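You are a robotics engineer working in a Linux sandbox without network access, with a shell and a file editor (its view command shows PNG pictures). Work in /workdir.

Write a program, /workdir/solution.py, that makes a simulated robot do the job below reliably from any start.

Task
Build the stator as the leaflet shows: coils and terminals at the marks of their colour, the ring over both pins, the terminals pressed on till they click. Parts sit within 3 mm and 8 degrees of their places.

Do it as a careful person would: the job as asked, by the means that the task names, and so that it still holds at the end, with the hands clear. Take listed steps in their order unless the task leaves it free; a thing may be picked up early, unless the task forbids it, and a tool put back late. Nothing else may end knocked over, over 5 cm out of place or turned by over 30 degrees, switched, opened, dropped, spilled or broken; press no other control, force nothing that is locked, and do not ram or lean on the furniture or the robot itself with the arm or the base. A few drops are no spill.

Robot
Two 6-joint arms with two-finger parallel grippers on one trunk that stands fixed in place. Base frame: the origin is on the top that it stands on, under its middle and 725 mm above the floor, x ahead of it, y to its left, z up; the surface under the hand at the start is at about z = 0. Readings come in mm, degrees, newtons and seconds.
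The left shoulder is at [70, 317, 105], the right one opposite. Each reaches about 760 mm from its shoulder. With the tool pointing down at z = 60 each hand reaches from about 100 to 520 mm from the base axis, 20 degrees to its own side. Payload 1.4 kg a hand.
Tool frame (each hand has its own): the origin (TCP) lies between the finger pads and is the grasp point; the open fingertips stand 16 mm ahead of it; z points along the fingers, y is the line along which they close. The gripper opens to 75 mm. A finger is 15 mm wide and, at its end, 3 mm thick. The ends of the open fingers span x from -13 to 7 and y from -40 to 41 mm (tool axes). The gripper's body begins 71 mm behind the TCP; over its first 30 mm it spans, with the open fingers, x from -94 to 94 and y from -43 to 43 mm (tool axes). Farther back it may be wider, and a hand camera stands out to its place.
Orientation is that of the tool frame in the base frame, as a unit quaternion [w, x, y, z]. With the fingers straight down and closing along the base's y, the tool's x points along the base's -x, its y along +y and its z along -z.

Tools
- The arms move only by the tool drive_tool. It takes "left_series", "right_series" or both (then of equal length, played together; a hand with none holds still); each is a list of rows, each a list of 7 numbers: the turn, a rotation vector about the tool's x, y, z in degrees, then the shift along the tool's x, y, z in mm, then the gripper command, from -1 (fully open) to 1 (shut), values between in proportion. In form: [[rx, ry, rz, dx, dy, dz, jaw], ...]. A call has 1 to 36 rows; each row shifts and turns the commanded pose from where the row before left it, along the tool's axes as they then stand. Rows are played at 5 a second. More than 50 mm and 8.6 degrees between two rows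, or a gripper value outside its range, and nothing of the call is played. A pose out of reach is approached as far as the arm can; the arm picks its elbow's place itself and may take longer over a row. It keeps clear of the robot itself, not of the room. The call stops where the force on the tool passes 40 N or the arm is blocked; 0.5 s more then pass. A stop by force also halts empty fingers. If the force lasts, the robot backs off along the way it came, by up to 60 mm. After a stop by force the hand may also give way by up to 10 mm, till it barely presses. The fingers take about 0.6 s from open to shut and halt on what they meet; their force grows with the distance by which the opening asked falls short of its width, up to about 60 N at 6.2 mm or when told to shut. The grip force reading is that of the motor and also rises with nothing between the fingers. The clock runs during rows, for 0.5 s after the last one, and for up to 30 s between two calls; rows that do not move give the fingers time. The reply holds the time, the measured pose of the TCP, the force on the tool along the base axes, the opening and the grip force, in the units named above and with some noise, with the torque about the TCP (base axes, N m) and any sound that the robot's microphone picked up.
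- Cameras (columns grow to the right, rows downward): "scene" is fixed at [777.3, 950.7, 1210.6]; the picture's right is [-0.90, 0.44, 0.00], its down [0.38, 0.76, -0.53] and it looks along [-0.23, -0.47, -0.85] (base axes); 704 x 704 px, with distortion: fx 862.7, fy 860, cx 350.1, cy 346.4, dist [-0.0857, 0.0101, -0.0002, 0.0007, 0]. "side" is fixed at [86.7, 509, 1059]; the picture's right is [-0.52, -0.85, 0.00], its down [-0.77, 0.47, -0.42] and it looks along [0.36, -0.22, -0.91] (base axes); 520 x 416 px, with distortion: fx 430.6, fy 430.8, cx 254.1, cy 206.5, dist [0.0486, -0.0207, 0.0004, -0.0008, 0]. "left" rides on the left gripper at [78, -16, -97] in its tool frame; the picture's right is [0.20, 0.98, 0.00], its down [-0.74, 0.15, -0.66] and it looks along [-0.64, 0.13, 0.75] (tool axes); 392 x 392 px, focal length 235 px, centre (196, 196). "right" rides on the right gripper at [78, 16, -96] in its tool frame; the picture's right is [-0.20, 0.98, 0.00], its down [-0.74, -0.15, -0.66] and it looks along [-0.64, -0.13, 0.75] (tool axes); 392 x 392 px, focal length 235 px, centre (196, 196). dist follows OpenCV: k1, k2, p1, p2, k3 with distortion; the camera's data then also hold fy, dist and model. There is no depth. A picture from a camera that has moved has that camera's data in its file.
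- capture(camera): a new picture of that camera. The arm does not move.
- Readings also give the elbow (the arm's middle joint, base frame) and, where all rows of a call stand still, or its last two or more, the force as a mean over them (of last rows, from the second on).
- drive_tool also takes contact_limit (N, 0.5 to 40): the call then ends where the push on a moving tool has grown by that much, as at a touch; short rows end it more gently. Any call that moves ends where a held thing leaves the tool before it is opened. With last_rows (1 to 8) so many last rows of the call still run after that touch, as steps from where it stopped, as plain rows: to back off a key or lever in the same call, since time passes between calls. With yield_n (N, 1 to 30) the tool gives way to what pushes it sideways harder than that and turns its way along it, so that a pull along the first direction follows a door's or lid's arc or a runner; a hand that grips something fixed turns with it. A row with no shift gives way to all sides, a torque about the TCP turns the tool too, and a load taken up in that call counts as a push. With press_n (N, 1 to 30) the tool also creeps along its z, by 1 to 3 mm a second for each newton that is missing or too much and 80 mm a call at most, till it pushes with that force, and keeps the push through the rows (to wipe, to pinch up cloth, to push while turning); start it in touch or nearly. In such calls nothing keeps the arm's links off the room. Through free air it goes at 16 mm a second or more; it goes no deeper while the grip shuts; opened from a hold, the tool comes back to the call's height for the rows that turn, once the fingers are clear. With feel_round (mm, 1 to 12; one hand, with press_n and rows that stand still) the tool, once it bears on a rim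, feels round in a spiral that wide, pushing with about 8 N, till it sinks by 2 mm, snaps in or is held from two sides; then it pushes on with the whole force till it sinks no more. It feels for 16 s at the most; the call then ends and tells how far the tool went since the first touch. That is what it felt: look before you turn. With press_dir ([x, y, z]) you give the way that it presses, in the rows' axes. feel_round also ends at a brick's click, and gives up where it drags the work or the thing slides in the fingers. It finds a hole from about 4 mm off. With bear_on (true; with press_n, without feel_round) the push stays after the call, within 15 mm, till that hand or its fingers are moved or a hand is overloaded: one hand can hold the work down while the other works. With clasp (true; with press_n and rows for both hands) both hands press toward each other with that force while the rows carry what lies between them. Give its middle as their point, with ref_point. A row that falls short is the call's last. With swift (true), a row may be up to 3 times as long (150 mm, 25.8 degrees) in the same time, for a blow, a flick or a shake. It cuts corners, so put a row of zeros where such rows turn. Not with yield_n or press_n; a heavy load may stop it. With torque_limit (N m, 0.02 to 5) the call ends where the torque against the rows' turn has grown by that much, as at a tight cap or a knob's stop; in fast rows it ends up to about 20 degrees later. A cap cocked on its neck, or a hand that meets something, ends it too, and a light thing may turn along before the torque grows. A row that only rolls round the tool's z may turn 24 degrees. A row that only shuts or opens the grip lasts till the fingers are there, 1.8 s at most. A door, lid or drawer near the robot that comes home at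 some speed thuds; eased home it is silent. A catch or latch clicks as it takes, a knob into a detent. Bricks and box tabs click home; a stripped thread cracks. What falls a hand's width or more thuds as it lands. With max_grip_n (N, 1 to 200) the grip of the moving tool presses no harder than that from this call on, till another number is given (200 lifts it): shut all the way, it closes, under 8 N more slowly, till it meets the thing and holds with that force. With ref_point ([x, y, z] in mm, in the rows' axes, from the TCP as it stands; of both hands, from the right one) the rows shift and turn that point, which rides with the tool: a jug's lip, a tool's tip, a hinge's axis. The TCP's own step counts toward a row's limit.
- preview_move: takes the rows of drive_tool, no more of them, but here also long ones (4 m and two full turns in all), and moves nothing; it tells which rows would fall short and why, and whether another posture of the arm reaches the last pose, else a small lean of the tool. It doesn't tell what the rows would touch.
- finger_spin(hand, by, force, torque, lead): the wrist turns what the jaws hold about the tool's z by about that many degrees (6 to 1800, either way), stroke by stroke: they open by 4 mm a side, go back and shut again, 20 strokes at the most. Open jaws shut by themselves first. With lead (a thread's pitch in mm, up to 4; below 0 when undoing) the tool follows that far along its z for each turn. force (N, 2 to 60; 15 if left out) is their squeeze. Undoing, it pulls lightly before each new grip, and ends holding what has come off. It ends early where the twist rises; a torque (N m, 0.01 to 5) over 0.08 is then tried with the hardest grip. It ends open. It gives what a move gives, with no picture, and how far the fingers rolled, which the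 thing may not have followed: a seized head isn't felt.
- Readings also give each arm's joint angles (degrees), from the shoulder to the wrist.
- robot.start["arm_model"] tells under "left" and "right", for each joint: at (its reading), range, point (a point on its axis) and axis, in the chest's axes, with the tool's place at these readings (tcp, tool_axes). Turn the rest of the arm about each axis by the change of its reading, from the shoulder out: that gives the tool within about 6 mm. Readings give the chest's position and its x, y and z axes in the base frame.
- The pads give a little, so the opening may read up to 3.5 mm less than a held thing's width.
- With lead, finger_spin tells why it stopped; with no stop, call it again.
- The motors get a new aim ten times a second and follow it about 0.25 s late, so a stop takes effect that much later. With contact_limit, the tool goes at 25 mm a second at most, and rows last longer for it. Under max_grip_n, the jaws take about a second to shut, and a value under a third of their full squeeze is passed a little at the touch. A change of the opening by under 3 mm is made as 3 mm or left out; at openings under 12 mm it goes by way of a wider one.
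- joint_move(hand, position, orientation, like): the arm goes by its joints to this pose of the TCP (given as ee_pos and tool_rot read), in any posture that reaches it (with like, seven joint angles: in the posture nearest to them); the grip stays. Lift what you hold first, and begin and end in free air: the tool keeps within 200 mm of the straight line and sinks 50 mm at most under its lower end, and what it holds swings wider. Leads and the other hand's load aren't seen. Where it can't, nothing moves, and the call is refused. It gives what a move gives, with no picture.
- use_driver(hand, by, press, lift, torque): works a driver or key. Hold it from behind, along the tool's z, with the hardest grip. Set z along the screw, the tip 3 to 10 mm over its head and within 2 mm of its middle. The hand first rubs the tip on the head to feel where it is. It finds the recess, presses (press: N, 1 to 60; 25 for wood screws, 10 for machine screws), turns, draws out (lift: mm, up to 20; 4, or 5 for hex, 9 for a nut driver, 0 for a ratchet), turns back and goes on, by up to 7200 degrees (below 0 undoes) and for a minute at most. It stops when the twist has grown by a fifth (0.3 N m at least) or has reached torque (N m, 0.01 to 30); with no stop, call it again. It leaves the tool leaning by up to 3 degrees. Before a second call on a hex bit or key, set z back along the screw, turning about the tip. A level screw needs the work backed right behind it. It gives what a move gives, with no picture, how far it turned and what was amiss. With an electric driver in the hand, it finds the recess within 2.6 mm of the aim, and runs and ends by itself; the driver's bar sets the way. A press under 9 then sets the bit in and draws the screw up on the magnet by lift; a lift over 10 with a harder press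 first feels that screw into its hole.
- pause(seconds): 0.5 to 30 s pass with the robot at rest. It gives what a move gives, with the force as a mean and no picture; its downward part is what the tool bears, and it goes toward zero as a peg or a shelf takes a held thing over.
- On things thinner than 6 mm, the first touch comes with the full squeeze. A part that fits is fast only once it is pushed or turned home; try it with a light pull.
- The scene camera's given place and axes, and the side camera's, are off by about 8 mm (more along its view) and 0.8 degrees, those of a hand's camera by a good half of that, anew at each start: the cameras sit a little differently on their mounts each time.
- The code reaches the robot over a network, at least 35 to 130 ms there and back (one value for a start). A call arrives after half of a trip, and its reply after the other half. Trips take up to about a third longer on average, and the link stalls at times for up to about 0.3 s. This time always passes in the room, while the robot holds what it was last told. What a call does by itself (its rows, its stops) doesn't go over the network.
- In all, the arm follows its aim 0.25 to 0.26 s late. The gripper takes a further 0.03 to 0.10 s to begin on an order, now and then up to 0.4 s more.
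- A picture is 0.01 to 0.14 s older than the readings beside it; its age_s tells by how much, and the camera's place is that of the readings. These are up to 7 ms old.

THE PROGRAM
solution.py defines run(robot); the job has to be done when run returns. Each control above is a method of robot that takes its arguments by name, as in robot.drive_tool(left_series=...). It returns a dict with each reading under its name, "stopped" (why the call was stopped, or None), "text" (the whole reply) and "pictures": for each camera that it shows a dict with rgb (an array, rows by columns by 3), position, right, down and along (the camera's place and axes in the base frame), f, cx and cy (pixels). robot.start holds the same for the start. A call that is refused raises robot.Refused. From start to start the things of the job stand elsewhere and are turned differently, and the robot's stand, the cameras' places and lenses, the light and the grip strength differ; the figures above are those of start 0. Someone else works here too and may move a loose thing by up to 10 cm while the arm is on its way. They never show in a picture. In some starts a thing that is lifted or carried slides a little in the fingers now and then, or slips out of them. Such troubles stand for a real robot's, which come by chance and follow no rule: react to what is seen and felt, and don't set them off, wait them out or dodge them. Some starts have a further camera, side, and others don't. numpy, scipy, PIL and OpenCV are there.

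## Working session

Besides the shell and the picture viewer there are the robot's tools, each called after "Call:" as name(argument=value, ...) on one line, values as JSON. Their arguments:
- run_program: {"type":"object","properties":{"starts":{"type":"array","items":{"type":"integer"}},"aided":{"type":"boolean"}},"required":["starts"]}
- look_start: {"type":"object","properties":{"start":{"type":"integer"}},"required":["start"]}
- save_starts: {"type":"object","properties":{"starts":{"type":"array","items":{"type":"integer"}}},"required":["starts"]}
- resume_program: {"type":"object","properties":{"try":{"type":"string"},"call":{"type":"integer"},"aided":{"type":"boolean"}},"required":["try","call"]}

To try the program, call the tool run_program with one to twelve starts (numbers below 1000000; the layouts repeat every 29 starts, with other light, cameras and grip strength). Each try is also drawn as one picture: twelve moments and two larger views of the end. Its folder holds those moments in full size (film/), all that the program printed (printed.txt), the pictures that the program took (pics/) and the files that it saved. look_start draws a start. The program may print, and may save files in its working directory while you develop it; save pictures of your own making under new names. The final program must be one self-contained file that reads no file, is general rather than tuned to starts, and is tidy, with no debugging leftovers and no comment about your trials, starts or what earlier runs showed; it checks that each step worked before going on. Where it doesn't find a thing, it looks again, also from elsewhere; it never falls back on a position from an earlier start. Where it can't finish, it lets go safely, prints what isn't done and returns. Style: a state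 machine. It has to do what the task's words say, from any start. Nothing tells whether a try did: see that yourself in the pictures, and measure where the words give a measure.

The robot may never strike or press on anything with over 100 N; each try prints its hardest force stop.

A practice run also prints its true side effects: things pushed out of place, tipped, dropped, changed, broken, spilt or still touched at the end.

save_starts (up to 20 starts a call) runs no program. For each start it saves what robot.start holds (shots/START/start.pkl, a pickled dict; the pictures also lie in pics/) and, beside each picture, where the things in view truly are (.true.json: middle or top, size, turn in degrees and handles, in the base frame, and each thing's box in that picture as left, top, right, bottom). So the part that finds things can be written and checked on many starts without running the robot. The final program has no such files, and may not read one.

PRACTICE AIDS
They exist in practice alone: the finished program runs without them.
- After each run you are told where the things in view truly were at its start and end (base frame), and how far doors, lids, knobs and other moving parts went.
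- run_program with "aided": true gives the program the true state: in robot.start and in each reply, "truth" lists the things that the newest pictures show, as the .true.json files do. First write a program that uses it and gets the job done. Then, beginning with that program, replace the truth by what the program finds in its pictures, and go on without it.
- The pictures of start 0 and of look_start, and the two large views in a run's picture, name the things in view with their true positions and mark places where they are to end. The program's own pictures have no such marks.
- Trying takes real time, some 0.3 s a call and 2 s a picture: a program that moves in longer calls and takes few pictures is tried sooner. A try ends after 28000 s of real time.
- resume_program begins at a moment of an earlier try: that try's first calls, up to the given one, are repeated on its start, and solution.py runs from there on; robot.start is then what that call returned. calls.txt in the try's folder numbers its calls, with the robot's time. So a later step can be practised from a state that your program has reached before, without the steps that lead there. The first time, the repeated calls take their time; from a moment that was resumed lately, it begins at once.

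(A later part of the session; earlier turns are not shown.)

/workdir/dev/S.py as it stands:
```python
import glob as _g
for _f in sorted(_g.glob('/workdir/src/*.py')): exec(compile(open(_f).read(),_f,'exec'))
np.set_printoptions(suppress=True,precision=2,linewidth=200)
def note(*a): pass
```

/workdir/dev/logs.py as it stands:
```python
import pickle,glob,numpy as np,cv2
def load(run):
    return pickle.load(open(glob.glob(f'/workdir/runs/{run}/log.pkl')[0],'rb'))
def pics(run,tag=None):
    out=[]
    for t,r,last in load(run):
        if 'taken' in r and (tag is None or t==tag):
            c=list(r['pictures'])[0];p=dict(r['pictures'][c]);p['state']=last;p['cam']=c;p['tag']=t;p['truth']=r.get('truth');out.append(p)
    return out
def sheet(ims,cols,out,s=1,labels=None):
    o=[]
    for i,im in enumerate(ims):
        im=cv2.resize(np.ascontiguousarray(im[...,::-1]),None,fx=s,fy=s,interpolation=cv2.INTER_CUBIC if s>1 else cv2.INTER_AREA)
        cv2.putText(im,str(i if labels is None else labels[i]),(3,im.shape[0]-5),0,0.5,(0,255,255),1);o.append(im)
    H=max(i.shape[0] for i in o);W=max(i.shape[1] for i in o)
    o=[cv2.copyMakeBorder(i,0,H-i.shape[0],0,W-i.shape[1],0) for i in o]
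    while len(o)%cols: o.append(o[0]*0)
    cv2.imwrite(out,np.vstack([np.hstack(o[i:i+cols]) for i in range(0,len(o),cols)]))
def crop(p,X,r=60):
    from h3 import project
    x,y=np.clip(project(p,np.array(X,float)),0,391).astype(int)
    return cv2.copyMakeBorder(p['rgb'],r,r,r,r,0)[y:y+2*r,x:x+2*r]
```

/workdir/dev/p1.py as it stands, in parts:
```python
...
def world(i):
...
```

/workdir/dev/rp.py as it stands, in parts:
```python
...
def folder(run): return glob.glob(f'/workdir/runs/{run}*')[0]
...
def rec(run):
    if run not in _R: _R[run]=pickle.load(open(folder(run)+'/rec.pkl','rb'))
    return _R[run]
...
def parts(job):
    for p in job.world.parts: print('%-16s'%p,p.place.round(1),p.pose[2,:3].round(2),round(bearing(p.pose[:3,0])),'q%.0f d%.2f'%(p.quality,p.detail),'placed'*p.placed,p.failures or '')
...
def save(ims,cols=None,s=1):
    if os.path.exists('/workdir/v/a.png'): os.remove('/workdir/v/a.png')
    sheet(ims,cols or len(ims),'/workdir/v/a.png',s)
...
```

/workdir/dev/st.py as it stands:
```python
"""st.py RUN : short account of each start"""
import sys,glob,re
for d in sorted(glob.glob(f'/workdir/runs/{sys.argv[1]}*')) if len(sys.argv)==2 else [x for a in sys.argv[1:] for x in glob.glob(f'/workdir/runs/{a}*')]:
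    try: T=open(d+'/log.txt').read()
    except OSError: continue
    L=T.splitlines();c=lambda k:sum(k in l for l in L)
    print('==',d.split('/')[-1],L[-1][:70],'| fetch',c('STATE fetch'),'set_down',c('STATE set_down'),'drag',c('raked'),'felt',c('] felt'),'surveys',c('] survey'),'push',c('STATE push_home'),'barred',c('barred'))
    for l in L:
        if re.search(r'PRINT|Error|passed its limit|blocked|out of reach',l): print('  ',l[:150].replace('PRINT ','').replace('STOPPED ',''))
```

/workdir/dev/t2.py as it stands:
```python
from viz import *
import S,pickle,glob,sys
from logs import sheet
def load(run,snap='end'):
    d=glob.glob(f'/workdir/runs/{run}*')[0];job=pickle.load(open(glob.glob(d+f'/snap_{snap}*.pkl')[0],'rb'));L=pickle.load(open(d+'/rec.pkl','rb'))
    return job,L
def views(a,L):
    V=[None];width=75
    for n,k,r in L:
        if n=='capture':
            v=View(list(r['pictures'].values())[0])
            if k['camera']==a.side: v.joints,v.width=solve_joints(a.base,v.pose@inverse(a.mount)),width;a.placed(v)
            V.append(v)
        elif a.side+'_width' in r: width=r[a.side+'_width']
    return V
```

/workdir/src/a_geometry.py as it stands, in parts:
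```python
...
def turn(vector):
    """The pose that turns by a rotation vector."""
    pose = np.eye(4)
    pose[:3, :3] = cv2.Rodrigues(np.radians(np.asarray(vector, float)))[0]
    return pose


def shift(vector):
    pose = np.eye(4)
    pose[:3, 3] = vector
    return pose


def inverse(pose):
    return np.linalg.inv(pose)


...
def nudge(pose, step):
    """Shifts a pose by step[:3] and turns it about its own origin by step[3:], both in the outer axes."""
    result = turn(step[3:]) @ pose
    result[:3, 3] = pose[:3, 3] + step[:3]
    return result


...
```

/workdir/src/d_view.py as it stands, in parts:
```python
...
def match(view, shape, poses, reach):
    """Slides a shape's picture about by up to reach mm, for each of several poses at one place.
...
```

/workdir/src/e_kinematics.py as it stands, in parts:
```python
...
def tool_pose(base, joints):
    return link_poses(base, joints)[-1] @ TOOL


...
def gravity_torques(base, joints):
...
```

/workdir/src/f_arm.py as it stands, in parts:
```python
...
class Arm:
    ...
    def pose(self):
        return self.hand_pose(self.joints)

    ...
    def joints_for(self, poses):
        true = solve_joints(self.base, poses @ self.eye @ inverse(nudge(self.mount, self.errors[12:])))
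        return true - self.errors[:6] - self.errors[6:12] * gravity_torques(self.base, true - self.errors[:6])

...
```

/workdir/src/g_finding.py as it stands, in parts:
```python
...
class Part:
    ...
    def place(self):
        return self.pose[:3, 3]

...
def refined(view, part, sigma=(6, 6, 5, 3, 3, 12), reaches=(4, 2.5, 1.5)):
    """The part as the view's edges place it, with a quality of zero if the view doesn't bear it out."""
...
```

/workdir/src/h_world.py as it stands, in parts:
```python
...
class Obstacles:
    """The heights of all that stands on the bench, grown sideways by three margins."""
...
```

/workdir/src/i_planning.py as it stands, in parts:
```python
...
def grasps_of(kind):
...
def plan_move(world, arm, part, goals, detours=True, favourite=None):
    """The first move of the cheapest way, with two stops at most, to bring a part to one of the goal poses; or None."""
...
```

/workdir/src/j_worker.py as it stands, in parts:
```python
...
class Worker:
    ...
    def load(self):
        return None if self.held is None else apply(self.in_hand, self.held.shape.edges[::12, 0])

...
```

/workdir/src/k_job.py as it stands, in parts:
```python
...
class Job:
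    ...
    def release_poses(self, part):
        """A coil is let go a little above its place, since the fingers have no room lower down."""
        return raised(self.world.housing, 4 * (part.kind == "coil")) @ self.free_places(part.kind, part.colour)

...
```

```bash
cd /workdir/dev; python3 st.py 024 | awk '{k=$0; sub(/^ *\[[^]]*\] /,"",k); if(k==p){n++} else {if(n)print "     x"n+1; n=0; print}; p=k}' | cut -c1-170
```

```text
== 024_start0 [1067 1384s p202] end real 1118 cpu 206 | fetch 30 set_down 12 drag 0 felt 5 surveys 29 push 0 barred 1
   [880 1122s p165] Trouble: the red terminal isn't where it was.
== 024_start1 [707 827s p135] end real 588 cpu 140 | fetch 34 set_down 6 drag 0 felt 0 surveys 16 push 0 barred 0
   [227 311s p51] Trouble: the yellow coil has slipped out.
     x2
   [638 775s p122] Trouble: there is no way to take the ring.
     x14
   [705 824s p135] Not done: 1 x ring not in place.
   [705 824s p135] Not done: 1 x yellow terminal not in place.
   [705 824s p135] Not done: 1 x red terminal not in place.
   [705 824s p135] Not done: 1 x blue terminal not in place.
== 024_start21 [345 480s p71] end real 362 cpu 98 | fetch 25 set_down 2 drag 0 felt 0 surveys 14 push 0 barred 0
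   [340 473s p71] Trouble: the camera can't get there.
     x16
   [342 475s p71] Not done: 1 x yellow coil not in place.
   [342 475s p71] Not done: 4 x blue coil not in place.
   [342 475s p71] Not done: 1 x ring not in place.
   [342 475s p71] Not done: 1 x yellow terminal not in place.
   [342 475s p71] Not done: 1 x red terminal not in place.
   [342 475s p71] Not done: 1 x blue terminal not in place.
== 024_start7 [703 805s p139] end real 555 cpu 137 | fetch 24 set_down 11 drag 3 felt 0 surveys 31 push 0 barred 0
   [144 212s p37] Trouble: the red coil has slipped out.
   [369 466s p77] Trouble: a pose is out of reach.
     x9
   [599 661s p118] Trouble: the yellow coil has slipped out.
   [642 732s p132] Trouble: there is no way to take the yellow coil.
     x2
   [700 803s p139] Not done: 1 x yellow coil not in place.
   [700 803s p139] Not done: 4 x blue coil not in place.
   [700 803s p139] Not done: 1 x ring not in place.
   [700 803s p139] Not done: 1 x yellow terminal not in place.
   [700 803s p139] Not done: 1 x red terminal not in place.
   [700 803s p139] Not done: 1 x blue terminal not in place.
```

```bash
cd /workdir/dev; cat > mp.py <<'E'
from rp import *
def snap(run,c,st='*'): 
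    job=pickle.load(open(sorted(glob.glob(folder(run)+f'/snap_{c}_{st}.pkl' if c!='end' else folder(run)+'/snap_end.pkl'))[-1],'rb'));return job
def hmap(job,centre,r=300,but=(),marks=(),s=2):
    ob=Obstacles(job.world,*but);H=ob.maps[0]
    im=cv2.applyColorMap(np.uint8(np.clip(np.sqrt(H/120)*255,0,255)),cv2.COLORMAP_TURBO)[...,::-1].copy()
    px=lambda p:tuple(((np.array(p[:2])-MAP_LOW)/2).astype(int).tolist())
    cv2.circle(im,px(job.arm.base),24,(255,255,255),1)
    for m in marks: cv2.circle(im,px(m),2,(255,255,255),-1)
    x,y=px(centre);R=r//2;im=cv2.copyMakeBorder(im,R,R,R,R,0)[y:y+2*R,x:x+2*R]
    return cv2.resize(im[::-1],None,None,s,s,0)
E
cat > x.py <<'E'
from mp import *
job=snap('024_start1','end');part=job.part;arm=job.arm
print(part,part.place,part.quality,part.detail)
V=views(arm,rec('024_start1'))
save([hmap(job,[500,400],400),cv2.resize(np.uint8(V[122].rgb),(800,800))])
E
python3 x.py
```

```text
ring [717.8  482.81  -0.07] 326.15860360119376 0.0
```

View /workdir/v/a.png

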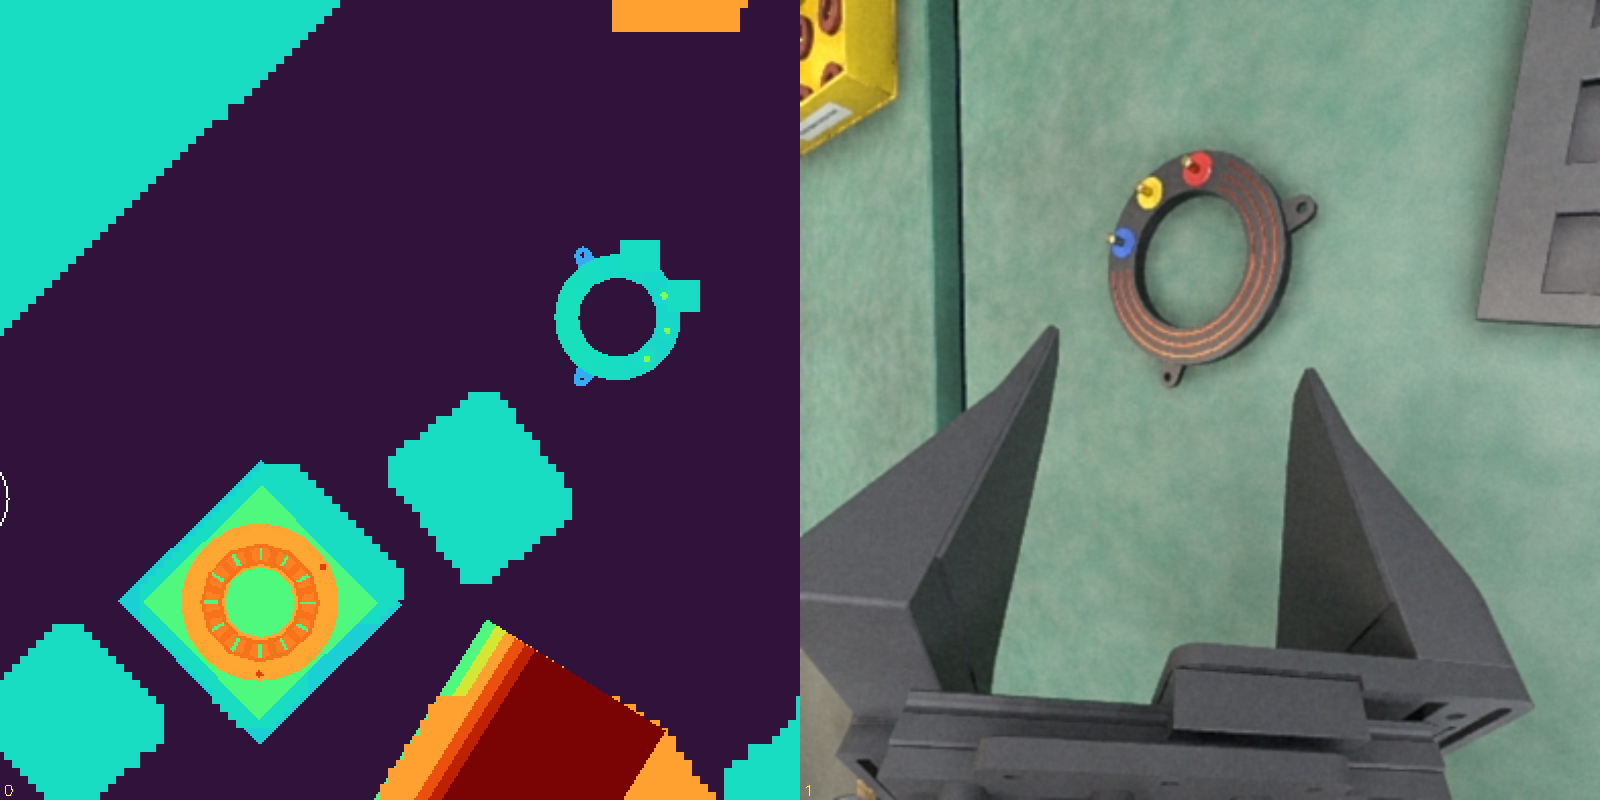

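```bash
cd /workdir/dev; cat > x.py <<'E'
from mp import *
job=snap('024_start21','end');part=job.part;arm=job.arm
print(part,part.place,part.quality,part.detail,part.sure)
parts(job)
m=plan_move(job.world,arm,part,job.release_poses(part));print(m and (m.cost,grasps_of('coil').index(m.grasp),m.hand.round(2),arm.joints_for(m.hand)))
ims=[hmap(job,[200,250],300)]
job=snap('024_start7','end');part=job.part;arm=job.arm
print(part,part.place,part.pose[2,:3],part.quality,part.detail,part.sure)
ims+=[hmap(job,[100,-350],300)]
V=views(arm,rec('024_start7'))
ims+=[cv2.resize(np.uint8(V[p].rgb),(600,600)) for p in (132,139)]
save(ims,2)
E
python3 x.py; ./lg 024_start7 345 400 | cut -c1-150;  ./lg 024_start7 560 703 | grep -v survey | cut -c1-150 | head -50
```

```text
yellow coil [128.11 250.94  25.61] 86.59103685147129 0.0 True
yellow coil      [371.6 151.9  45.5] [0. 0. 1.] -74 q165 d0.00 placed 
yellow coil      [128.1 250.9  25.6] [-0.01  0.    1.  ] 22 q87 d0.00  16
red coil         [344.4 151.7  45.5] [0. 0. 1.] -104 q153 d0.00 placed 
blue coil        [197.1 117.3  29.6] [ 0. -0.  1.] -136 q126 d1.61  
blue coil        [497.3 150.3  25.7] [-0.01  0.01  1.  ] 115 q75 d1.10  
red coil         [370.6 253.6  45.5] [0. 0. 1.] 76 q165 d0.00 placed 
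red coil         [320.7 165.   45.5] [0. 0. 1.] -134 q173 d0.00 placed 
ring             [700.5 480.2  -0. ] [-0.  0.  1.] -108 q252 d0.66  
yellow coil      [395.1 165.8  45.5] [0. 0. 1.] -44 q160 d0.00 placed 
yellow coil      [319.9 239.4  45.5] [0. 0. 1.] 136 q174 d0.00 placed 
red coil         [394.3 240.2  45.5] [0. 0. 1.] 46 q105 d0.00 placed 
yellow terminal  [138.1 -17.4   7.6] [ 1. -0. -0.] 48 q54 d1.05  
blue terminal    [276.9 -55.4   7.6] [ 1. -0.  0.] 79 q39 d1.10  
blue coil        [251.1  -6.3  25.6] [-0.   -0.01  1.  ] -33 q58 d1.20  
blue coil        [438.9 467.3  29.7] [-0.   -0.01  1.  ] -135 q185 d1.49  
red terminal     [-8.8 99.  14. ] [-0. -0.  1.] -1 q11 d1.15  
yellow terminal  [740.9 461.9  15.5] [ 1.   -0.   -0.01] 20 q4 d0.70  
(np.float64(10.879314427650241), 36, array([[ -0.91,  -0.38,  -0.17, 133.74],
       [ -0.37,   0.93,  -0.07, 253.08],
       [  0.19,   0.  ,  -0.98,  56.76],
       [  0.  ,   0.  ,   0.  ,   1.  ]]), array([ -7.94, -23.75, 141.23,  70.1 ,  -6.52,  31.84]))
yellow coil [   3.06 -385.82   21.91] [-0.84 -0.54 -0.02] 264.43817998320674 0.0 True
[348 443s p74] hold 124.54 [-0.9 -0.1  0.8  0.1 -0.2 -0.1] 31.60
[351 446s p74] STOPPED row 5 (right hand) [ 1.  -0.1 -0.4]
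[351 446s p74] set down True [-1.1  0.8  6.4 -0.3  0.1  0.1] [ 1.  -0.1 -0.4]
[356 451s p75] take yellow coil [ -68.3 -610.8   30.7] [0. 0. 1.] 160.06 132.27 grasp 13 0 1.13 [  5.2  -1.6  19.  -45.6 -20.1 -83.5]
[360 457s p76] take yellow coil [ -68.5 -610.8   32.2] [0. 0. 1.] 159.70 204.08 grasp 13 0 -0.44 [-0.3  0.2  1.6 -0.6 -0.1 -0.3]
[366 464s p76] shut 17.90 51.1 [ 0.1 -1.8  0.9]
[369 466s p77] hold 185.19 [ 0.3 -0.1 -0.1 -0.1  0.3  0.3] 17.90
[369 466s p77] in hand [ 0.8 -0.1 -0.9 -0.1  0.3  0.3]
[369 466s p77] STATE insert_coil
[369 466s p77] PRINT Trouble: a pose is out of reach.
[369 466s p77] STATE recover
[372 468s p78] hold 179.44 [-0.1 -0.   0.1 -0.2  0.1 -0. ] 17.90
[372 468s p78] STATE set_down
[376 473s p79] hold 176.93 [-0.1 -0.1  0.3 -0.   0.1  0.1] 17.90
[380 477s p79] STOPPED row 4 (right hand) [0.8 1.  0.1]
[380 477s p79] set down True [0.8 3.3 7.5 0.5 0.3 0.2] [0.8 1.  0.1]
[385 481s p80] take yellow coil [ -66.6 -609.9   33.4] [-0.  0.  1.] 40.22 182.09 grasp 13 0 1.08 [ 2.6  1.9  1.3 -1.   1.4 -0.2]
[388 484s p81] take yellow coil [ -65.6 -610.4   33.3] [-0.  0.  1.] 40.45 179.78 grasp 13 0 -0.43 [ 1.  -0.4 -0.1 -0.3  0.1  0.2]
[394 491s p81] shut 17.90 51.2 [-0.3  0.6  0.4]
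[397 493s p82] hold 153.38 [-1.4 -0.3  0.3  0.3  0.2  0.3] 17.90
[397 493s p82] in hand [-1.5 -0.3  0.3  0.3  0.2  0.3]
[397 493s p82] STATE insert_coil
[397 493s p82] PRINT Trouble: a pose is out of reach.
[397 493s p82] STATE recover
[400 495s p83] hold 146.50 [-0.1 -0.1  0.2  0.  -0.   0.1] 17.90
[400 495s p83] STATE set_down
[562 631s p111] shut 17.90 50.9 [-0.3 -1.1  1.5]
[565 633s p112] hold 150.81 [-1.5 -0.3  0.4  0.3  0.3  0.2] 17.90
[565 633s p112] in hand [-1.5 -0.3 -0.6  0.3  0.3  0.2]
[565 633s p112] STATE insert_coil
[565 633s p112] PRINT Trouble: a pose is out of reach.
[565 633s p112] STATE recover
[568 635s p113] hold 153.82 [-0.1 -0.1  0.2  0.1 -0.1  0.1] 17.90
[568 635s p113] STATE set_down
[572 638s p114] hold 151.56 [ 0.  -0.  -0.1  0.1 -0.1  0. ] 17.90
[576 641s p114] STOPPED row 3 (right hand) [ 1.6  2.9 -1.8]
[576 641s p114] set down True [-1.3  2.   7.8  0.4  0.3 -0.2] [ 1.6  2.9 -1.8]
[581 645s p115] take yellow coil [ -68.8 -610.9   33.4] [-0.  0.  1.] 39.98 167.40 grasp 13 0 1.06 [-1.2  2.5  0.8 -0.3  1.  -0.3]
[584 648s p116] take yellow coil [ -69.4 -610.2   33.1] [-0.  0.  1.] 40.11 164.42 grasp 13 0 -0.44 [-0.7  0.8 -0.2 -0.4 -0.   0.1]
[590 655s p116] shut 17.90 51.3 [-0.7 -0.3  2. ]
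[593 657s p117] hold 171.69 [-0.  -0.3  0.3  0.2  0.3  0.3] 17.90
[593 657s p117] in hand [ 0.  -0.3 -0.6  0.2  0.3  0.3]
[593 657s p117] STATE insert_coil
[593 657s p117] PRINT Trouble: a pose is out of reach.
[593 657s p117] STATE recover
[596 659s p118] hold 171.46 [-0.1 -0.   0.2  0.   0.1  0. ] 17.90
[596 659s p118] STATE set_down
[599 661s p118] STOPPED row 3 (right hand): the held thing left the tool; the commanded pose is now the measured one [-0.3  0.2  0.1]
[599 661s p118] PRINT Trouble: the yellow coil has slipped out.
[599 661s p118] STATE recover
[601 663s p118] STATE search
[639 723s p131] drag yellow coil [ -55.6 -568.    24.9] [27.7 64.3  0. ] [ -70.9 -602.2   35.9] [-119.8   11.9  111.9   45.     3.7  -50.8]
[642 732s p132] PRINT Trouble: there is no way to take the yellow coil.
[642 732s p132] STATE recover
[647 737s p133] PRINT Trouble: there is no way to take the yellow coil.
[647 737s p133] STATE recover
[652 742s p134] drag yellow coil [ -55.9 -568.4   23.8] [27.8 64.3  0. ] [ -70.5 -602.1   34.9] [-113.2   11.8  111.6   41.     2.7    2.7]
[655 747s p135] drag yellow coil [ -54.5 -568.2   24.5] [27.5 64.4  0. ] [ -68.9 -602.    35.7] [-112.9   11.6  111.7   41.1    2.7    2.7]
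[661 757s p135]   down None [-0.5 -0.6 -0.1 -0.   0.1  0. ]
[663 761s p135]   raked [25.4 60.9 -2.1 -0.5  0.3  0.1] [-1.3 -1.3  0.5]
[670 765s p136] drag yellow coil [ -29.7 -509.3   23.8] [27.6 64.3  0. ] [ -43.8 -543.7   32.7] [-102.9   -5.5  132.5   41.9    1.4   82.7]
[673 769s p137] drag yellow coil [ -30.2 -509.5   23.7] [27.7 64.3  0. ] [ -44.4 -543.9   33.2] [-103.    -5.5  132.3   42.1    1.4   82.7]
[678 775s p137]   down None [-0.1 -0.4 -1.1 -0.3  0.   0.1]
[680 779s p137]   raked [26.3 57.6 -0.7 -1.3  0.4  0.2] [-1.9 -0.6 -0.3]
[687 784s p138] drag yellow coil [  -5.9 -454.3   22.4] [ 9.9 69.3  0. ] [ -11.  -491.4   29.8] [-120.7  -15.1  139.9   44.4    3.9  -49.7]
[690 790s p139] drag yellow coil [  -7.2 -455.1   21.9] [10.3 69.2  0. ] [ -12.6 -492.1   30.1] [-121.   -14.8  139.6   44.4    3.9  -49.7]
[695 797s p139]   down None [-0.3 -0.2 -1.1 -0.1  0.2 -0.1]
[697 800s p139]   raked [ 7.5 63.7 -1.1 -0.7  0.3 -0.4] [-0.8 -1.6  0.5]
[700 803s p139] STATE give_up
[700 803s p139] PRINT Not done: 1 x yellow coil not in place.
[700 803s p139] PRINT Not done: 4 x blue coil not in place.
[700 803s p139] PRINT Not done: 1 x ring not in place.
[700 803s p139] PRINT Not done: 1 x yellow terminal not in place.
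[700 803s p139] PRINT Not done: 1 x red terminal not in place.
[700 803s p139] PRINT Not done: 1 x blue terminal not in place.
[700 803s p139] STATE finish
```

View /workdir/v/a.png

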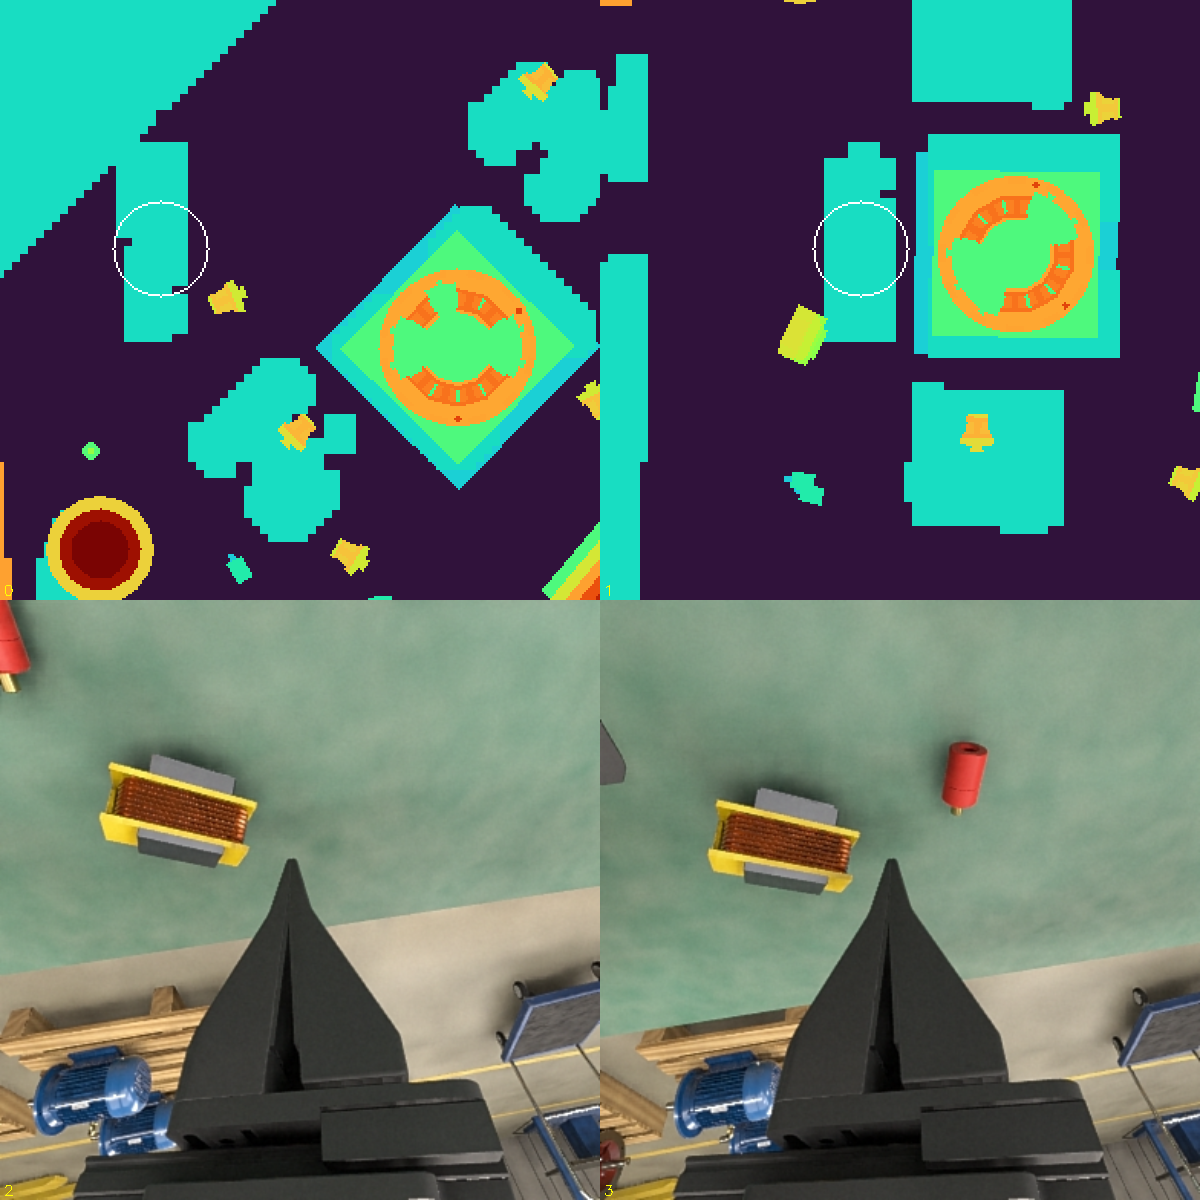

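```bash
cd /workdir/dev; cat > cal1.py <<'E'
from mp import *
import json
out={}
for run in sys.argv[1:]:
    job=snap(run,'end');arm=job.arm;V=views(arm,rec(run));k=int(run.split('start')[1])%29
    T=json.load(open(glob.glob(f'/workdir/shots/{k}/**/*scene.true.json',recursive=True)[0]));T=T if isinstance(T,list) else T['things']
    for f in glob.glob(f'/workdir/shots/{k}/**/*.true.json',recursive=True):
        t=json.load(open(f));T+=t if isinstance(t,list) else t['things']
    trays=np.array([t['centre'] for t in T if 'coil' in t['name'] and t['centre'][2]==31])
    C=[];seen=set()
    for l in open(folder(run)+'/log.txt'):
        m=re.match(r'\[\d+ \d+s p(\d+)\] take (\w+) coil \[(.*?)\] \[(.*?)\] (\S+) (\S+) grasp.*\[(.*?)\]',l)
        if not m: continue
        p=int(m[1]);place,up,gap=[np.array(m[i].split(),float) for i in (3,4,7)]
        if up[2]<0.95 or norm(gap[:3])>12 or p in seen or not hasattr(V[p],'joints'): continue
        seen.add(p);col=[c for c,n in COLOURS.items() if n==m[2]][0]
        f=refined(V[p],Part('coil',col,shift(place)@turn(float(m[5])*Z)),(6,6,10,6,6,6),(3,2,1.5,1.5))
        if f.quality<100: continue
        z=31 if norm(trays[:,:2]-place[:2],axis=1).min()<25 else 25.5
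        C.append((V[p].joints,inverse(V[p].pose)@f.pose,z,f.pose))
    out[run]=(arm.base,arm.mount,arm.errors,arm.sightings,job.world.housing,C)
    print(run,len(arm.sightings),len(C),arm.errors.round(2))
    for j,s,z,P in C: print('   ',P[:2,3].round(),'dz %.1f'%(P[2,3]-z),'tilt',np.degrees(P[:2,2]).round(1),z)
pickle.dump(out,open('cal1.pkl','wb'))
E
python3 cal1.py 024_start7 024_start0 024_start1 024_start21 021_start3 021_start7 | cut -c1-150
```

```text
024_start7 9 26 [-0.   -0.53 -0.79  0.96 -2.96 -2.78 -0.    0.08  0.17  0.6   0.1  -0.   -1.15  2.08  5.16  0.08  0.04  0.06]
    [  89. -148.] dz 3.6 tilt [-4.5 -1.4] 25.5
    [  89. -147.] dz 3.3 tilt [-5.1 -1.3] 25.5
    [  40. -470.] dz 3.5 tilt [0.9 0.6] 25.5
    [ 339. -369.] dz -0.2 tilt [-0.2 -0.1] 25.5
    [185. -60.] dz 0.5 tilt [ 0.5 -0.9] 31
    [  28. -643.] dz 5.1 tilt [0.7 0.1] 25.5
    [344. -43.] dz -0.2 tilt [ 0.1 -0.4] 25.5
    [ 176. -553.] dz 2.5 tilt [1.2 0.8] 31
    [ 171. -179.] dz 2.1 tilt [ 2.7 -5.6] 25.5
    [ -68. -611.] dz 6.8 tilt [1.3 0.8] 25.5
    [ -67. -610.] dz 8.0 tilt [1.5 0.3] 25.5
    [ -66. -610.] dz 7.9 tilt [1.6 0.6] 25.5
    [ -68. -610.] dz 7.8 tilt [1.4 0.7] 25.5
    [ -69. -610.] dz 8.1 tilt [1.5 0.4] 25.5
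    [ -69. -609.] dz 7.8 tilt [1.3 0.5] 25.5
    [ -70. -609.] dz 7.8 tilt [1.5 0.6] 25.5
    [ -69. -610.] dz 7.5 tilt [1.3 0.7] 25.5
    [ -70. -610.] dz 7.7 tilt [1.6 0.7] 25.5
    [ -69. -610.] dz 8.0 tilt [1.5 0.6] 25.5
    [ -69. -610.] dz 8.2 tilt [1.5 0.6] 25.5
    [ -69. -610.] dz 7.8 tilt [1.4 0.6] 25.5
    [ -70. -610.] dz 8.1 tilt [1.6 0.5] 25.5
    [ -68. -611.] dz 7.9 tilt [1.4 0.6] 25.5
    [ -68. -611.] dz 8.1 tilt [1.5 0.5] 25.5
    [ -69. -611.] dz 7.9 tilt [1.4 0.4] 25.5
    [ -69. -610.] dz 7.6 tilt [1.3 0.8] 25.5
024_start0 12 18 [-0.   -0.92 -0.04  0.47  0.06 -1.5   0.    0.06  0.11  0.16  0.1   0.    1.18 -0.83 -4.58  0.3   0.11  0.07]
    [100. 110.] dz 1.9 tilt [0.2 1.2] 31
    [353. 448.] dz 1.3 tilt [-0.  -0.5] 25.5
    [326.  61.] dz 2.4 tilt [-2. -1.] 25.5
    [558. 357.] dz -1.8 tilt [0.3 0.1] 31
    [267. 481.] dz 1.6 tilt [ 0.5 -1.8] 25.5
    [267. 481.] dz 1.5 tilt [ 0.6 -1.6] 25.5
    [133.  74.] dz 2.0 tilt [0.3 0.7] 31
    [231. 154.] dz 0.8 tilt [-1.6 -2.3] 25.5
    [506. 311.] dz -2.3 tilt [ 0.5 -0.2] 31
    [591. 320.] dz -1.8 tilt [-0.2  0.2] 31
    [348. 435.] dz 1.1 tilt [ 0.2 -1.5] 25.5
    [347. 434.] dz -0.7 tilt [ 0.2 -1.1] 25.5
    [185. 122.] dz 0.3 tilt [0.5 0.5] 31
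    [231. -15.] dz 2.4 tilt [0.6 0.6] 25.5
    [523. 396.] dz -3.3 tilt [ 0.1 -0. ] 31
    [539. 274.] dz -1.9 tilt [0.2 0.1] 31
    [347. 434.] dz 0.9 tilt [ 0.1 -1.4] 25.5
    [347. 433.] dz 0.3 tilt [ 0.3 -0.4] 25.5
024_start1 10 19 [-0.   -0.47 -0.48  1.88 -1.01 -4.14 -0.    0.07  0.08  0.38  0.28 -0.    2.82  3.31  1.9  -0.24  0.47  0.07]
    [273. 381.] dz 0.3 tilt [-0.1 -1.2] 25.5
    [316.  44.] dz 0.8 tilt [-0.1  0.6] 25.5
    [101.  86.] dz 4.3 tilt [-0.2  1.6] 31
    [339. 464.] dz -0.2 tilt [ 0.9 -0.9] 25.5
    [340. 464.] dz -0.3 tilt [-0.1 -0. ] 25.5
    [153. 134.] dz 2.4 tilt [-0.  1.] 31
    [135.  50.] dz 3.9 tilt [0.2 1. ] 31
    [151. 135.] dz 1.9 tilt [0.5 0.7] 31
    [347. 439.] dz -0.7 tilt [ 0.1 -0.9] 25.5
    [347. 438.] dz -0.8 tilt [ 0.1 -1.1] 25.5
    [346. 432.] dz -1.0 tilt [ 0.3 -0.8] 25.5
    [187.  98.] dz 2.1 tilt [-0.3  0.9] 31
    [294. -63.] dz 2.3 tilt [-0.4  0.8] 25.5
    [574. 243.] dz -4.1 tilt [ 0.1 -0.1] 31
    [347. 432.] dz -0.4 tilt [ 0.7 -1.5] 25.5
    [346. 432.] dz -0.8 tilt [ 0.3 -0.8] 25.5
    [570. 365.] dz -4.2 tilt [ 0.4 -0.3] 31
    [348. 434.] dz -0.7 tilt [ 1.  -1.3] 25.5
    [349. 433.] dz -0.4 tilt [-0.2 -0.2] 25.5
024_start21 12 11 [-0.   -0.9   0.42  1.97  1.42 -2.68 -0.    0.05  0.08  0.46  0.11 -0.    0.35  3.76 -7.01  0.02 -0.12  0.04]
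    [347. 362.] dz 0.2 tilt [ 0.2 -0.4] 25.5
    [474. 433.] dz -0.5 tilt [ 0.2 -0.4] 31
    [232.  81.] dz -0.0 tilt [-0.3  0.5] 31
    [111. 104.] dz 1.1 tilt [-0.4  1.3] 31
    [289. 509.] dz 1.8 tilt [ 0.4 -0.8] 25.5
    [289. 508.] dz 2.1 tilt [-0.  -0.2] 25.5
    [424. 382.] dz -0.8 tilt [-0.1 -0.4] 31
    [145.  69.] dz 1.7 tilt [0.4 0.7] 31
    [594. 248.] dz -0.9 tilt [-0.3 -0.5] 25.5
    [298. 505.] dz 1.9 tilt [ 0.4 -1.5] 25.5
    [299. 504.] dz 2.0 tilt [ 0.4 -1.1] 25.5
021_start3 12 18 [-0.   -0.5  -0.64 -4.21  0.9   2.81  0.    0.03  0.09  0.32  0.59  0.    0.56 -2.5   2.38  0.25 -0.46 -0.06]
    [ 170. -456.] dz 0.9 tilt [0.1 0.5] 25.5
    [ 406. -473.] dz 0.2 tilt [-0.6  0.2] 31
    [300. -64.] dz -0.5 tilt [-0.1 -0.4] 31
    [ 179. -593.] dz 2.2 tilt [0.4 0.5] 25.5
    [ 178. -593.] dz 2.4 tilt [-0.3  0.5] 25.5
    [ 251. -135.] dz -0.1 tilt [ 0.1 -0.2] 31
    [ 204. -586.] dz 2.1 tilt [0.  0.4] 25.5
    [ 202. -586.] dz 1.6 tilt [-0.2  0.4] 25.5
    [ 301. -134.] dz -0.4 tilt [ 0.2 -0.3] 31
    [ 309. -499.] dz -0.2 tilt [0.2 0.2] 31
    [446. -41.] dz 1.5 tilt [-0.6 -0.2] 25.5
    [ 375. -554.] dz 0.1 tilt [0.2 0.3] 31
    [ 357. -486.] dz -0.2 tilt [0.2 0.4] 31
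    [249. -65.] dz -0.0 tilt [ 0.5 -0.5] 31
    [ 445. -149.] dz -0.1 tilt [ 0.2 -0.1] 25.5
    [ 423. -541.] dz 0.9 tilt [-0.4  0.3] 31
    [ 205. -586.] dz 2.1 tilt [1.  0.4] 25.5
    [ 204. -586.] dz 1.8 tilt [-0.3  0.4] 25.5
021_start7 9 24 [-0.   -0.65 -0.24  0.71 -2.96 -2.66 -0.    0.11  0.14  0.51  0.09 -0.   -1.01  2.48  3.69  0.2   0.01  0.05]
    [183. -60.] dz 0.7 tilt [ 0.1 -0.7] 31
    [  40. -469.] dz 4.6 tilt [0.3 0.9] 25.5
    [ 339. -369.] dz -0.4 tilt [-0.2 -0.1] 25.5
    [  89. -148.] dz 3.3 tilt [-5.2 -1.1] 25.5
    [ 176. -552.] dz 1.1 tilt [1.  0.6] 31
    [ 171. -180.] dz 2.5 tilt [ 2.9 -5.7] 25.5
    [ 227. -676.] dz 1.4 tilt [0.8 0.1] 25.5
    [345. -45.] dz -1.2 tilt [ 0.3 -0.2] 25.5
    [ 226. -674.] dz 1.2 tilt [0.9 0.1] 25.5
    [ 332. -467.] dz 0.3 tilt [0.9 0.9] 25.5
    [ 332. -468.] dz -0.1 tilt [0.5 0.7] 25.5
    [  19. -636.] dz 4.7 tilt [0.7 0.2] 25.5
    [  28. -637.] dz 4.9 tilt [1.  0.4] 25.5
    [  28. -637.] dz 4.5 tilt [ 0.9 -0.2] 25.5
    [ 330. -468.] dz -0.3 tilt [0.3 0.4] 25.5
    [ 330. -468.] dz 0.1 tilt [0.6 0.5] 25.5
    [ 330. -468.] dz -0.3 tilt [0.6 0.4] 25.5
    [  28. -638.] dz 4.3 tilt [0.9 0.1] 25.5
    [  27. -637.] dz 5.1 tilt [0.8 0.1] 25.5
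    [  28. -637.] dz 5.1 tilt [1.  0.5] 25.5
    [ 330. -469.] dz -0.0 tilt [0.5 0.4] 25.5
    [ 330. -469.] dz -0.3 tilt [0.4 0.5] 25.5
    [ 330. -470.] dz -0.1 tilt [0.8 0.7] 25.5
    [  28. -635.] dz 4.3 tilt [0.8 0.1] 25.5
```

```bash
cd /workdir/dev; cat > cal2.py <<'E'
from S import *
import pickle
D=pickle.load(open('cal1.pkl','rb'))
def cam(base,mount,J,e,T): return shift(base)@nudge(np.eye(4),np.r_[0,0,e[20],e[18:20],0])@shift(-base)@tool_pose(base,J+e[:6]+e[6:12]*T)@nudge(mount,e[12:18])
def fit(d,extra,coils,U=USUAL_ERRORS,SP=ERROR_SPREAD):
    base,mount,e0,sg,H,C=d;J,seen=map(np.array,zip(*sg));T=gravity_torques(base,J);rim=shift(RIM*Z)
    C=[c for c in C if abs(c[3][:2,2]).max()<0.05]
    _,ix=np.unique(np.array([c[0] for c in C]).round(-1),axis=0,return_index=True);C=[C[i] for i in ix]
    CJ=np.array([c[0] for c in C]);CS=np.array([c[1] for c in C]);CZ=np.array([c[2] for c in C]);CT=gravity_torques(base,CJ)
    def parts(v):
        g=inverse(nudge(H,np.array([*v[21:23],0,0,0,v[23]]))@rim)@cam(base,mount,J,v,T)@seen@rim
        P=cam(base,mount,CJ,v,CT)@CS
        return g[:,:3,3],Rotation.from_matrix(g[:,:3,:3]).as_rotvec(degrees=True),P[:,2,3]-CZ,np.degrees(P[:,:2,2])
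    def f(v):
        a,b,c,t=parts(v)
        return np.r_[a.ravel()/.5,b.ravel()/.25,(v[:18]-U)/SP,v[18:21]/extra,coils*c/0.8,coils*t.ravel()/.5]
    r=least_squares(f,np.r_[e0,0,0,0,0,0,0],loss='soft_l1',f_scale=2,x_scale='jac')
    a,b,c,t=parts(r.x);rms=lambda x:np.sqrt((x**2).mean())
    return r.x,'cost %.0f H %.2f %.2f | coil z mean %.1f rms %.2f max %.1f tilt %.2f'%(r.cost,rms(a),rms(b),c.mean(),rms(c),abs(c).max(),rms(t))
if __name__=='__main__':
  for run,d in D.items():
    print(run)
    for extra,coils in (([1e-3]*3,0),([1,1,1e-3],0),([1e-3]*3,1),([1,1,1e-3],1),([1,1,5],1)):
        x,s=fit(d,np.array(extra),coils);print('  ',extra[0],extra[2],coils,s,x[18:21],x[1:4],x[7:11])
E
python3 cal2.py | cut -c1-190
```

```text
024_start7
   0.001 0.001 0 cost 21 H 0.43 0.20 | coil z mean 3.2 rms 4.39 max 8.0 tilt 0.78 [ 0. -0. -0.] [-0.53 -0.79  0.96] [0.08 0.17 0.6  0.1 ]
   1 0.001 0 cost 14 H 0.40 0.11 | coil z mean 0.3 rms 1.15 max 2.3 tilt 0.38 [ 0.04 -0.68 -0.  ] [ 0.05 -0.62  0.8 ] [0.09 0.18 0.65 0.49]
   0.001 0.001 1 cost 71 H 0.44 0.22 | coil z mean 0.9 rms 3.19 max 5.4 tilt 0.66 [ 0. -0. -0.] [-0.49 -0.98  0.96] [0.15 0.21 0.57 0.16]
   1 0.001 1 cost 20 H 0.41 0.13 | coil z mean -0.0 rms 0.54 max 1.1 tilt 0.33 [ 0.1  -0.87 -0.  ] [ 0.18 -0.51  0.76] [0.07 0.16 0.67 0.64]
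   1 5 1 cost 20 H 0.40 0.13 | coil z mean -0.0 rms 0.54 max 1.1 tilt 0.33 [ 0.1  -0.87 -0.87] [ 0.2  -0.69  0.94] [0.07 0.16 0.59 0.63]
024_start0
   0.001 0.001 0 cost 99 H 1.56 0.63 | coil z mean 0.3 rms 1.79 max 3.3 tilt 0.92 [ 0. -0.  0.] [-0.92 -0.04  0.47] [0.06 0.11 0.16 0.1 ]
   1 0.001 0 cost 89 H 1.53 0.61 | coil z mean -0.7 rms 1.36 max 3.4 tilt 0.85 [-0.1 -0.9  0. ] [-0.18  0.18  0.39] [0.07 0.08 0.33 0.81]
   0.001 0.001 1 cost 159 H 1.64 0.60 | coil z mean 0.5 rms 1.33 max 2.6 tilt 0.88 [ 0. -0.  0.] [-0.59  0.16  0.45] [0.02 0.04 0.22 0.15]
   1 0.001 1 cost 129 H 1.57 0.59 | coil z mean -0.1 rms 0.89 max 2.0 tilt 0.80 [-0.09 -0.93  0.  ] [0.02 0.24 0.44] [0.04 0.05 0.35 1.03]
   1 5 1 cost 123 H 1.42 0.56 | coil z mean -0.1 rms 0.88 max 2.1 tilt 0.78 [-0.09 -0.91  4.47] [ 0.24  0.55 -0.24] [0.03 0.09 0.44 1.41]
024_start1
   0.001 0.001 0 cost 23 H 0.45 0.17 | coil z mean 0.3 rms 2.25 max 4.3 tilt 0.72 [ 0. -0. -0.] [-0.47 -0.48  1.88] [0.07 0.08 0.38 0.28]
   1 0.001 0 cost 18 H 0.43 0.12 | coil z mean -0.2 rms 1.29 max 3.5 tilt 0.58 [ 0.18 -0.63 -0.  ] [ 0.02 -0.25  1.8 ] [0.07 0.05 0.45 0.53]
   0.001 0.001 1 cost 84 H 0.45 0.22 | coil z mean 0.6 rms 1.78 max 3.9 tilt 0.67 [ 0. -0.  0.] [-0.22 -0.27  1.83] [0.02 0.03 0.27 0.31]
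   1 0.001 1 cost 36 H 0.44 0.16 | coil z mean -0.0 rms 0.29 max 0.6 tilt 0.41 [ 0.15 -1.05 -0.  ] [0.62 0.04 1.8 ] [0.03 0.01 0.29 0.86]
   1 5 1 cost 36 H 0.43 0.15 | coil z mean -0.0 rms 0.30 max 0.6 tilt 0.41 [ 0.15 -1.07 -1.09] [ 0.57 -0.09  1.95] [0.03 0.01 0.24 0.76]
024_start21
   0.001 0.001 0 cost 28 H 0.54 0.16 | coil z mean 0.8 rms 1.39 max 2.1 tilt 0.62 [ 0. -0.  0.] [-0.9   0.42  1.97] [0.05 0.08 0.46 0.11]
   1 0.001 0 cost 21 H 0.46 0.12 | coil z mean -0.1 rms 0.77 max 1.2 tilt 0.43 [-0.06 -0.77  0.  ] [-0.34  0.76  1.83] [0.06 0.05 0.52 0.61]
   0.001 0.001 1 cost 53 H 0.58 0.16 | coil z mean 0.6 rms 1.18 max 1.8 tilt 0.58 [-0. -0.  0.] [-0.7   0.45  1.96] [0.03 0.05 0.45 0.05]
   1 0.001 1 cost 30 H 0.46 0.12 | coil z mean -0.1 rms 0.51 max 0.9 tilt 0.38 [-0.17 -0.81  0.  ] [-0.25  0.91  1.84] [0.05 0.03 0.52 0.73]
   1 5 1 cost 29 H 0.45 0.12 | coil z mean -0.1 rms 0.52 max 0.9 tilt 0.38 [-0.17 -0.81  1.29] [-0.25  1.18  1.6 ] [0.05 0.03 0.56 0.81]
021_start3
   0.001 0.001 0 cost 21 H 0.44 0.11 | coil z mean 0.7 rms 1.25 max 2.4 tilt 0.38 [ 0. -0.  0.] [-0.5  -0.64 -4.21] [0.03 0.09 0.32 0.59]
   1 0.001 0 cost 20 H 0.42 0.10 | coil z mean 0.3 rms 0.89 max 1.6 tilt 0.32 [ 0.02 -0.19  0.  ] [-0.38 -0.59 -4.22] [0.03 0.08 0.35 0.78]
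   0.001 0.001 1 cost 43 H 0.44 0.11 | coil z mean 0.3 rms 1.10 max 2.0 tilt 0.36 [ 0. -0.  0.] [-0.52 -0.59 -4.2 ] [0.04 0.08 0.31 0.58]
   1 0.001 1 cost 31 H 0.41 0.12 | coil z mean -0.1 rms 0.59 max 1.2 tilt 0.27 [ 0.08 -0.42  0.  ] [-0.32 -0.5  -4.22] [0.04 0.09 0.37 1.1 ]
   1 5 1 cost 31 H 0.40 0.12 | coil z mean -0.1 rms 0.59 max 1.2 tilt 0.27 [ 0.08 -0.42  0.79] [-0.31 -0.4  -4.34] [0.04 0.09 0.4  1.17]
021_start7
   0.001 0.001 0 cost 22 H 0.39 0.24 | coil z mean 1.5 rms 2.60 max 5.1 tilt 0.58 [ 0. -0. -0.] [-0.65 -0.24  0.71] [0.11 0.14 0.51 0.09]
   1 0.001 0 cost 13 H 0.35 0.13 | coil z mean -1.0 rms 1.44 max 2.8 tilt 0.37 [ 0.18 -0.71 -0.  ] [-0.01 -0.27  0.54] [0.11 0.17 0.6  0.44]
   0.001 0.001 1 cost 61 H 0.43 0.23 | coil z mean 0.8 rms 2.31 max 4.3 tilt 0.54 [ 0. -0. -0.] [-0.58 -0.3   0.74] [0.12 0.13 0.5  0.12]
   1 0.001 1 cost 21 H 0.38 0.14 | coil z mean 0.0 rms 0.63 max 1.5 tilt 0.31 [ 0.13 -0.8  -0.  ] [ 0.12 -0.19  0.53] [0.07 0.15 0.59 0.48]
   1 5 1 cost 21 H 0.37 0.13 | coil z mean 0.0 rms 0.63 max 1.4 tilt 0.31 [ 0.14 -0.8  -0.98] [ 0.14 -0.35  0.74] [0.07 0.14 0.51 0.49]
```

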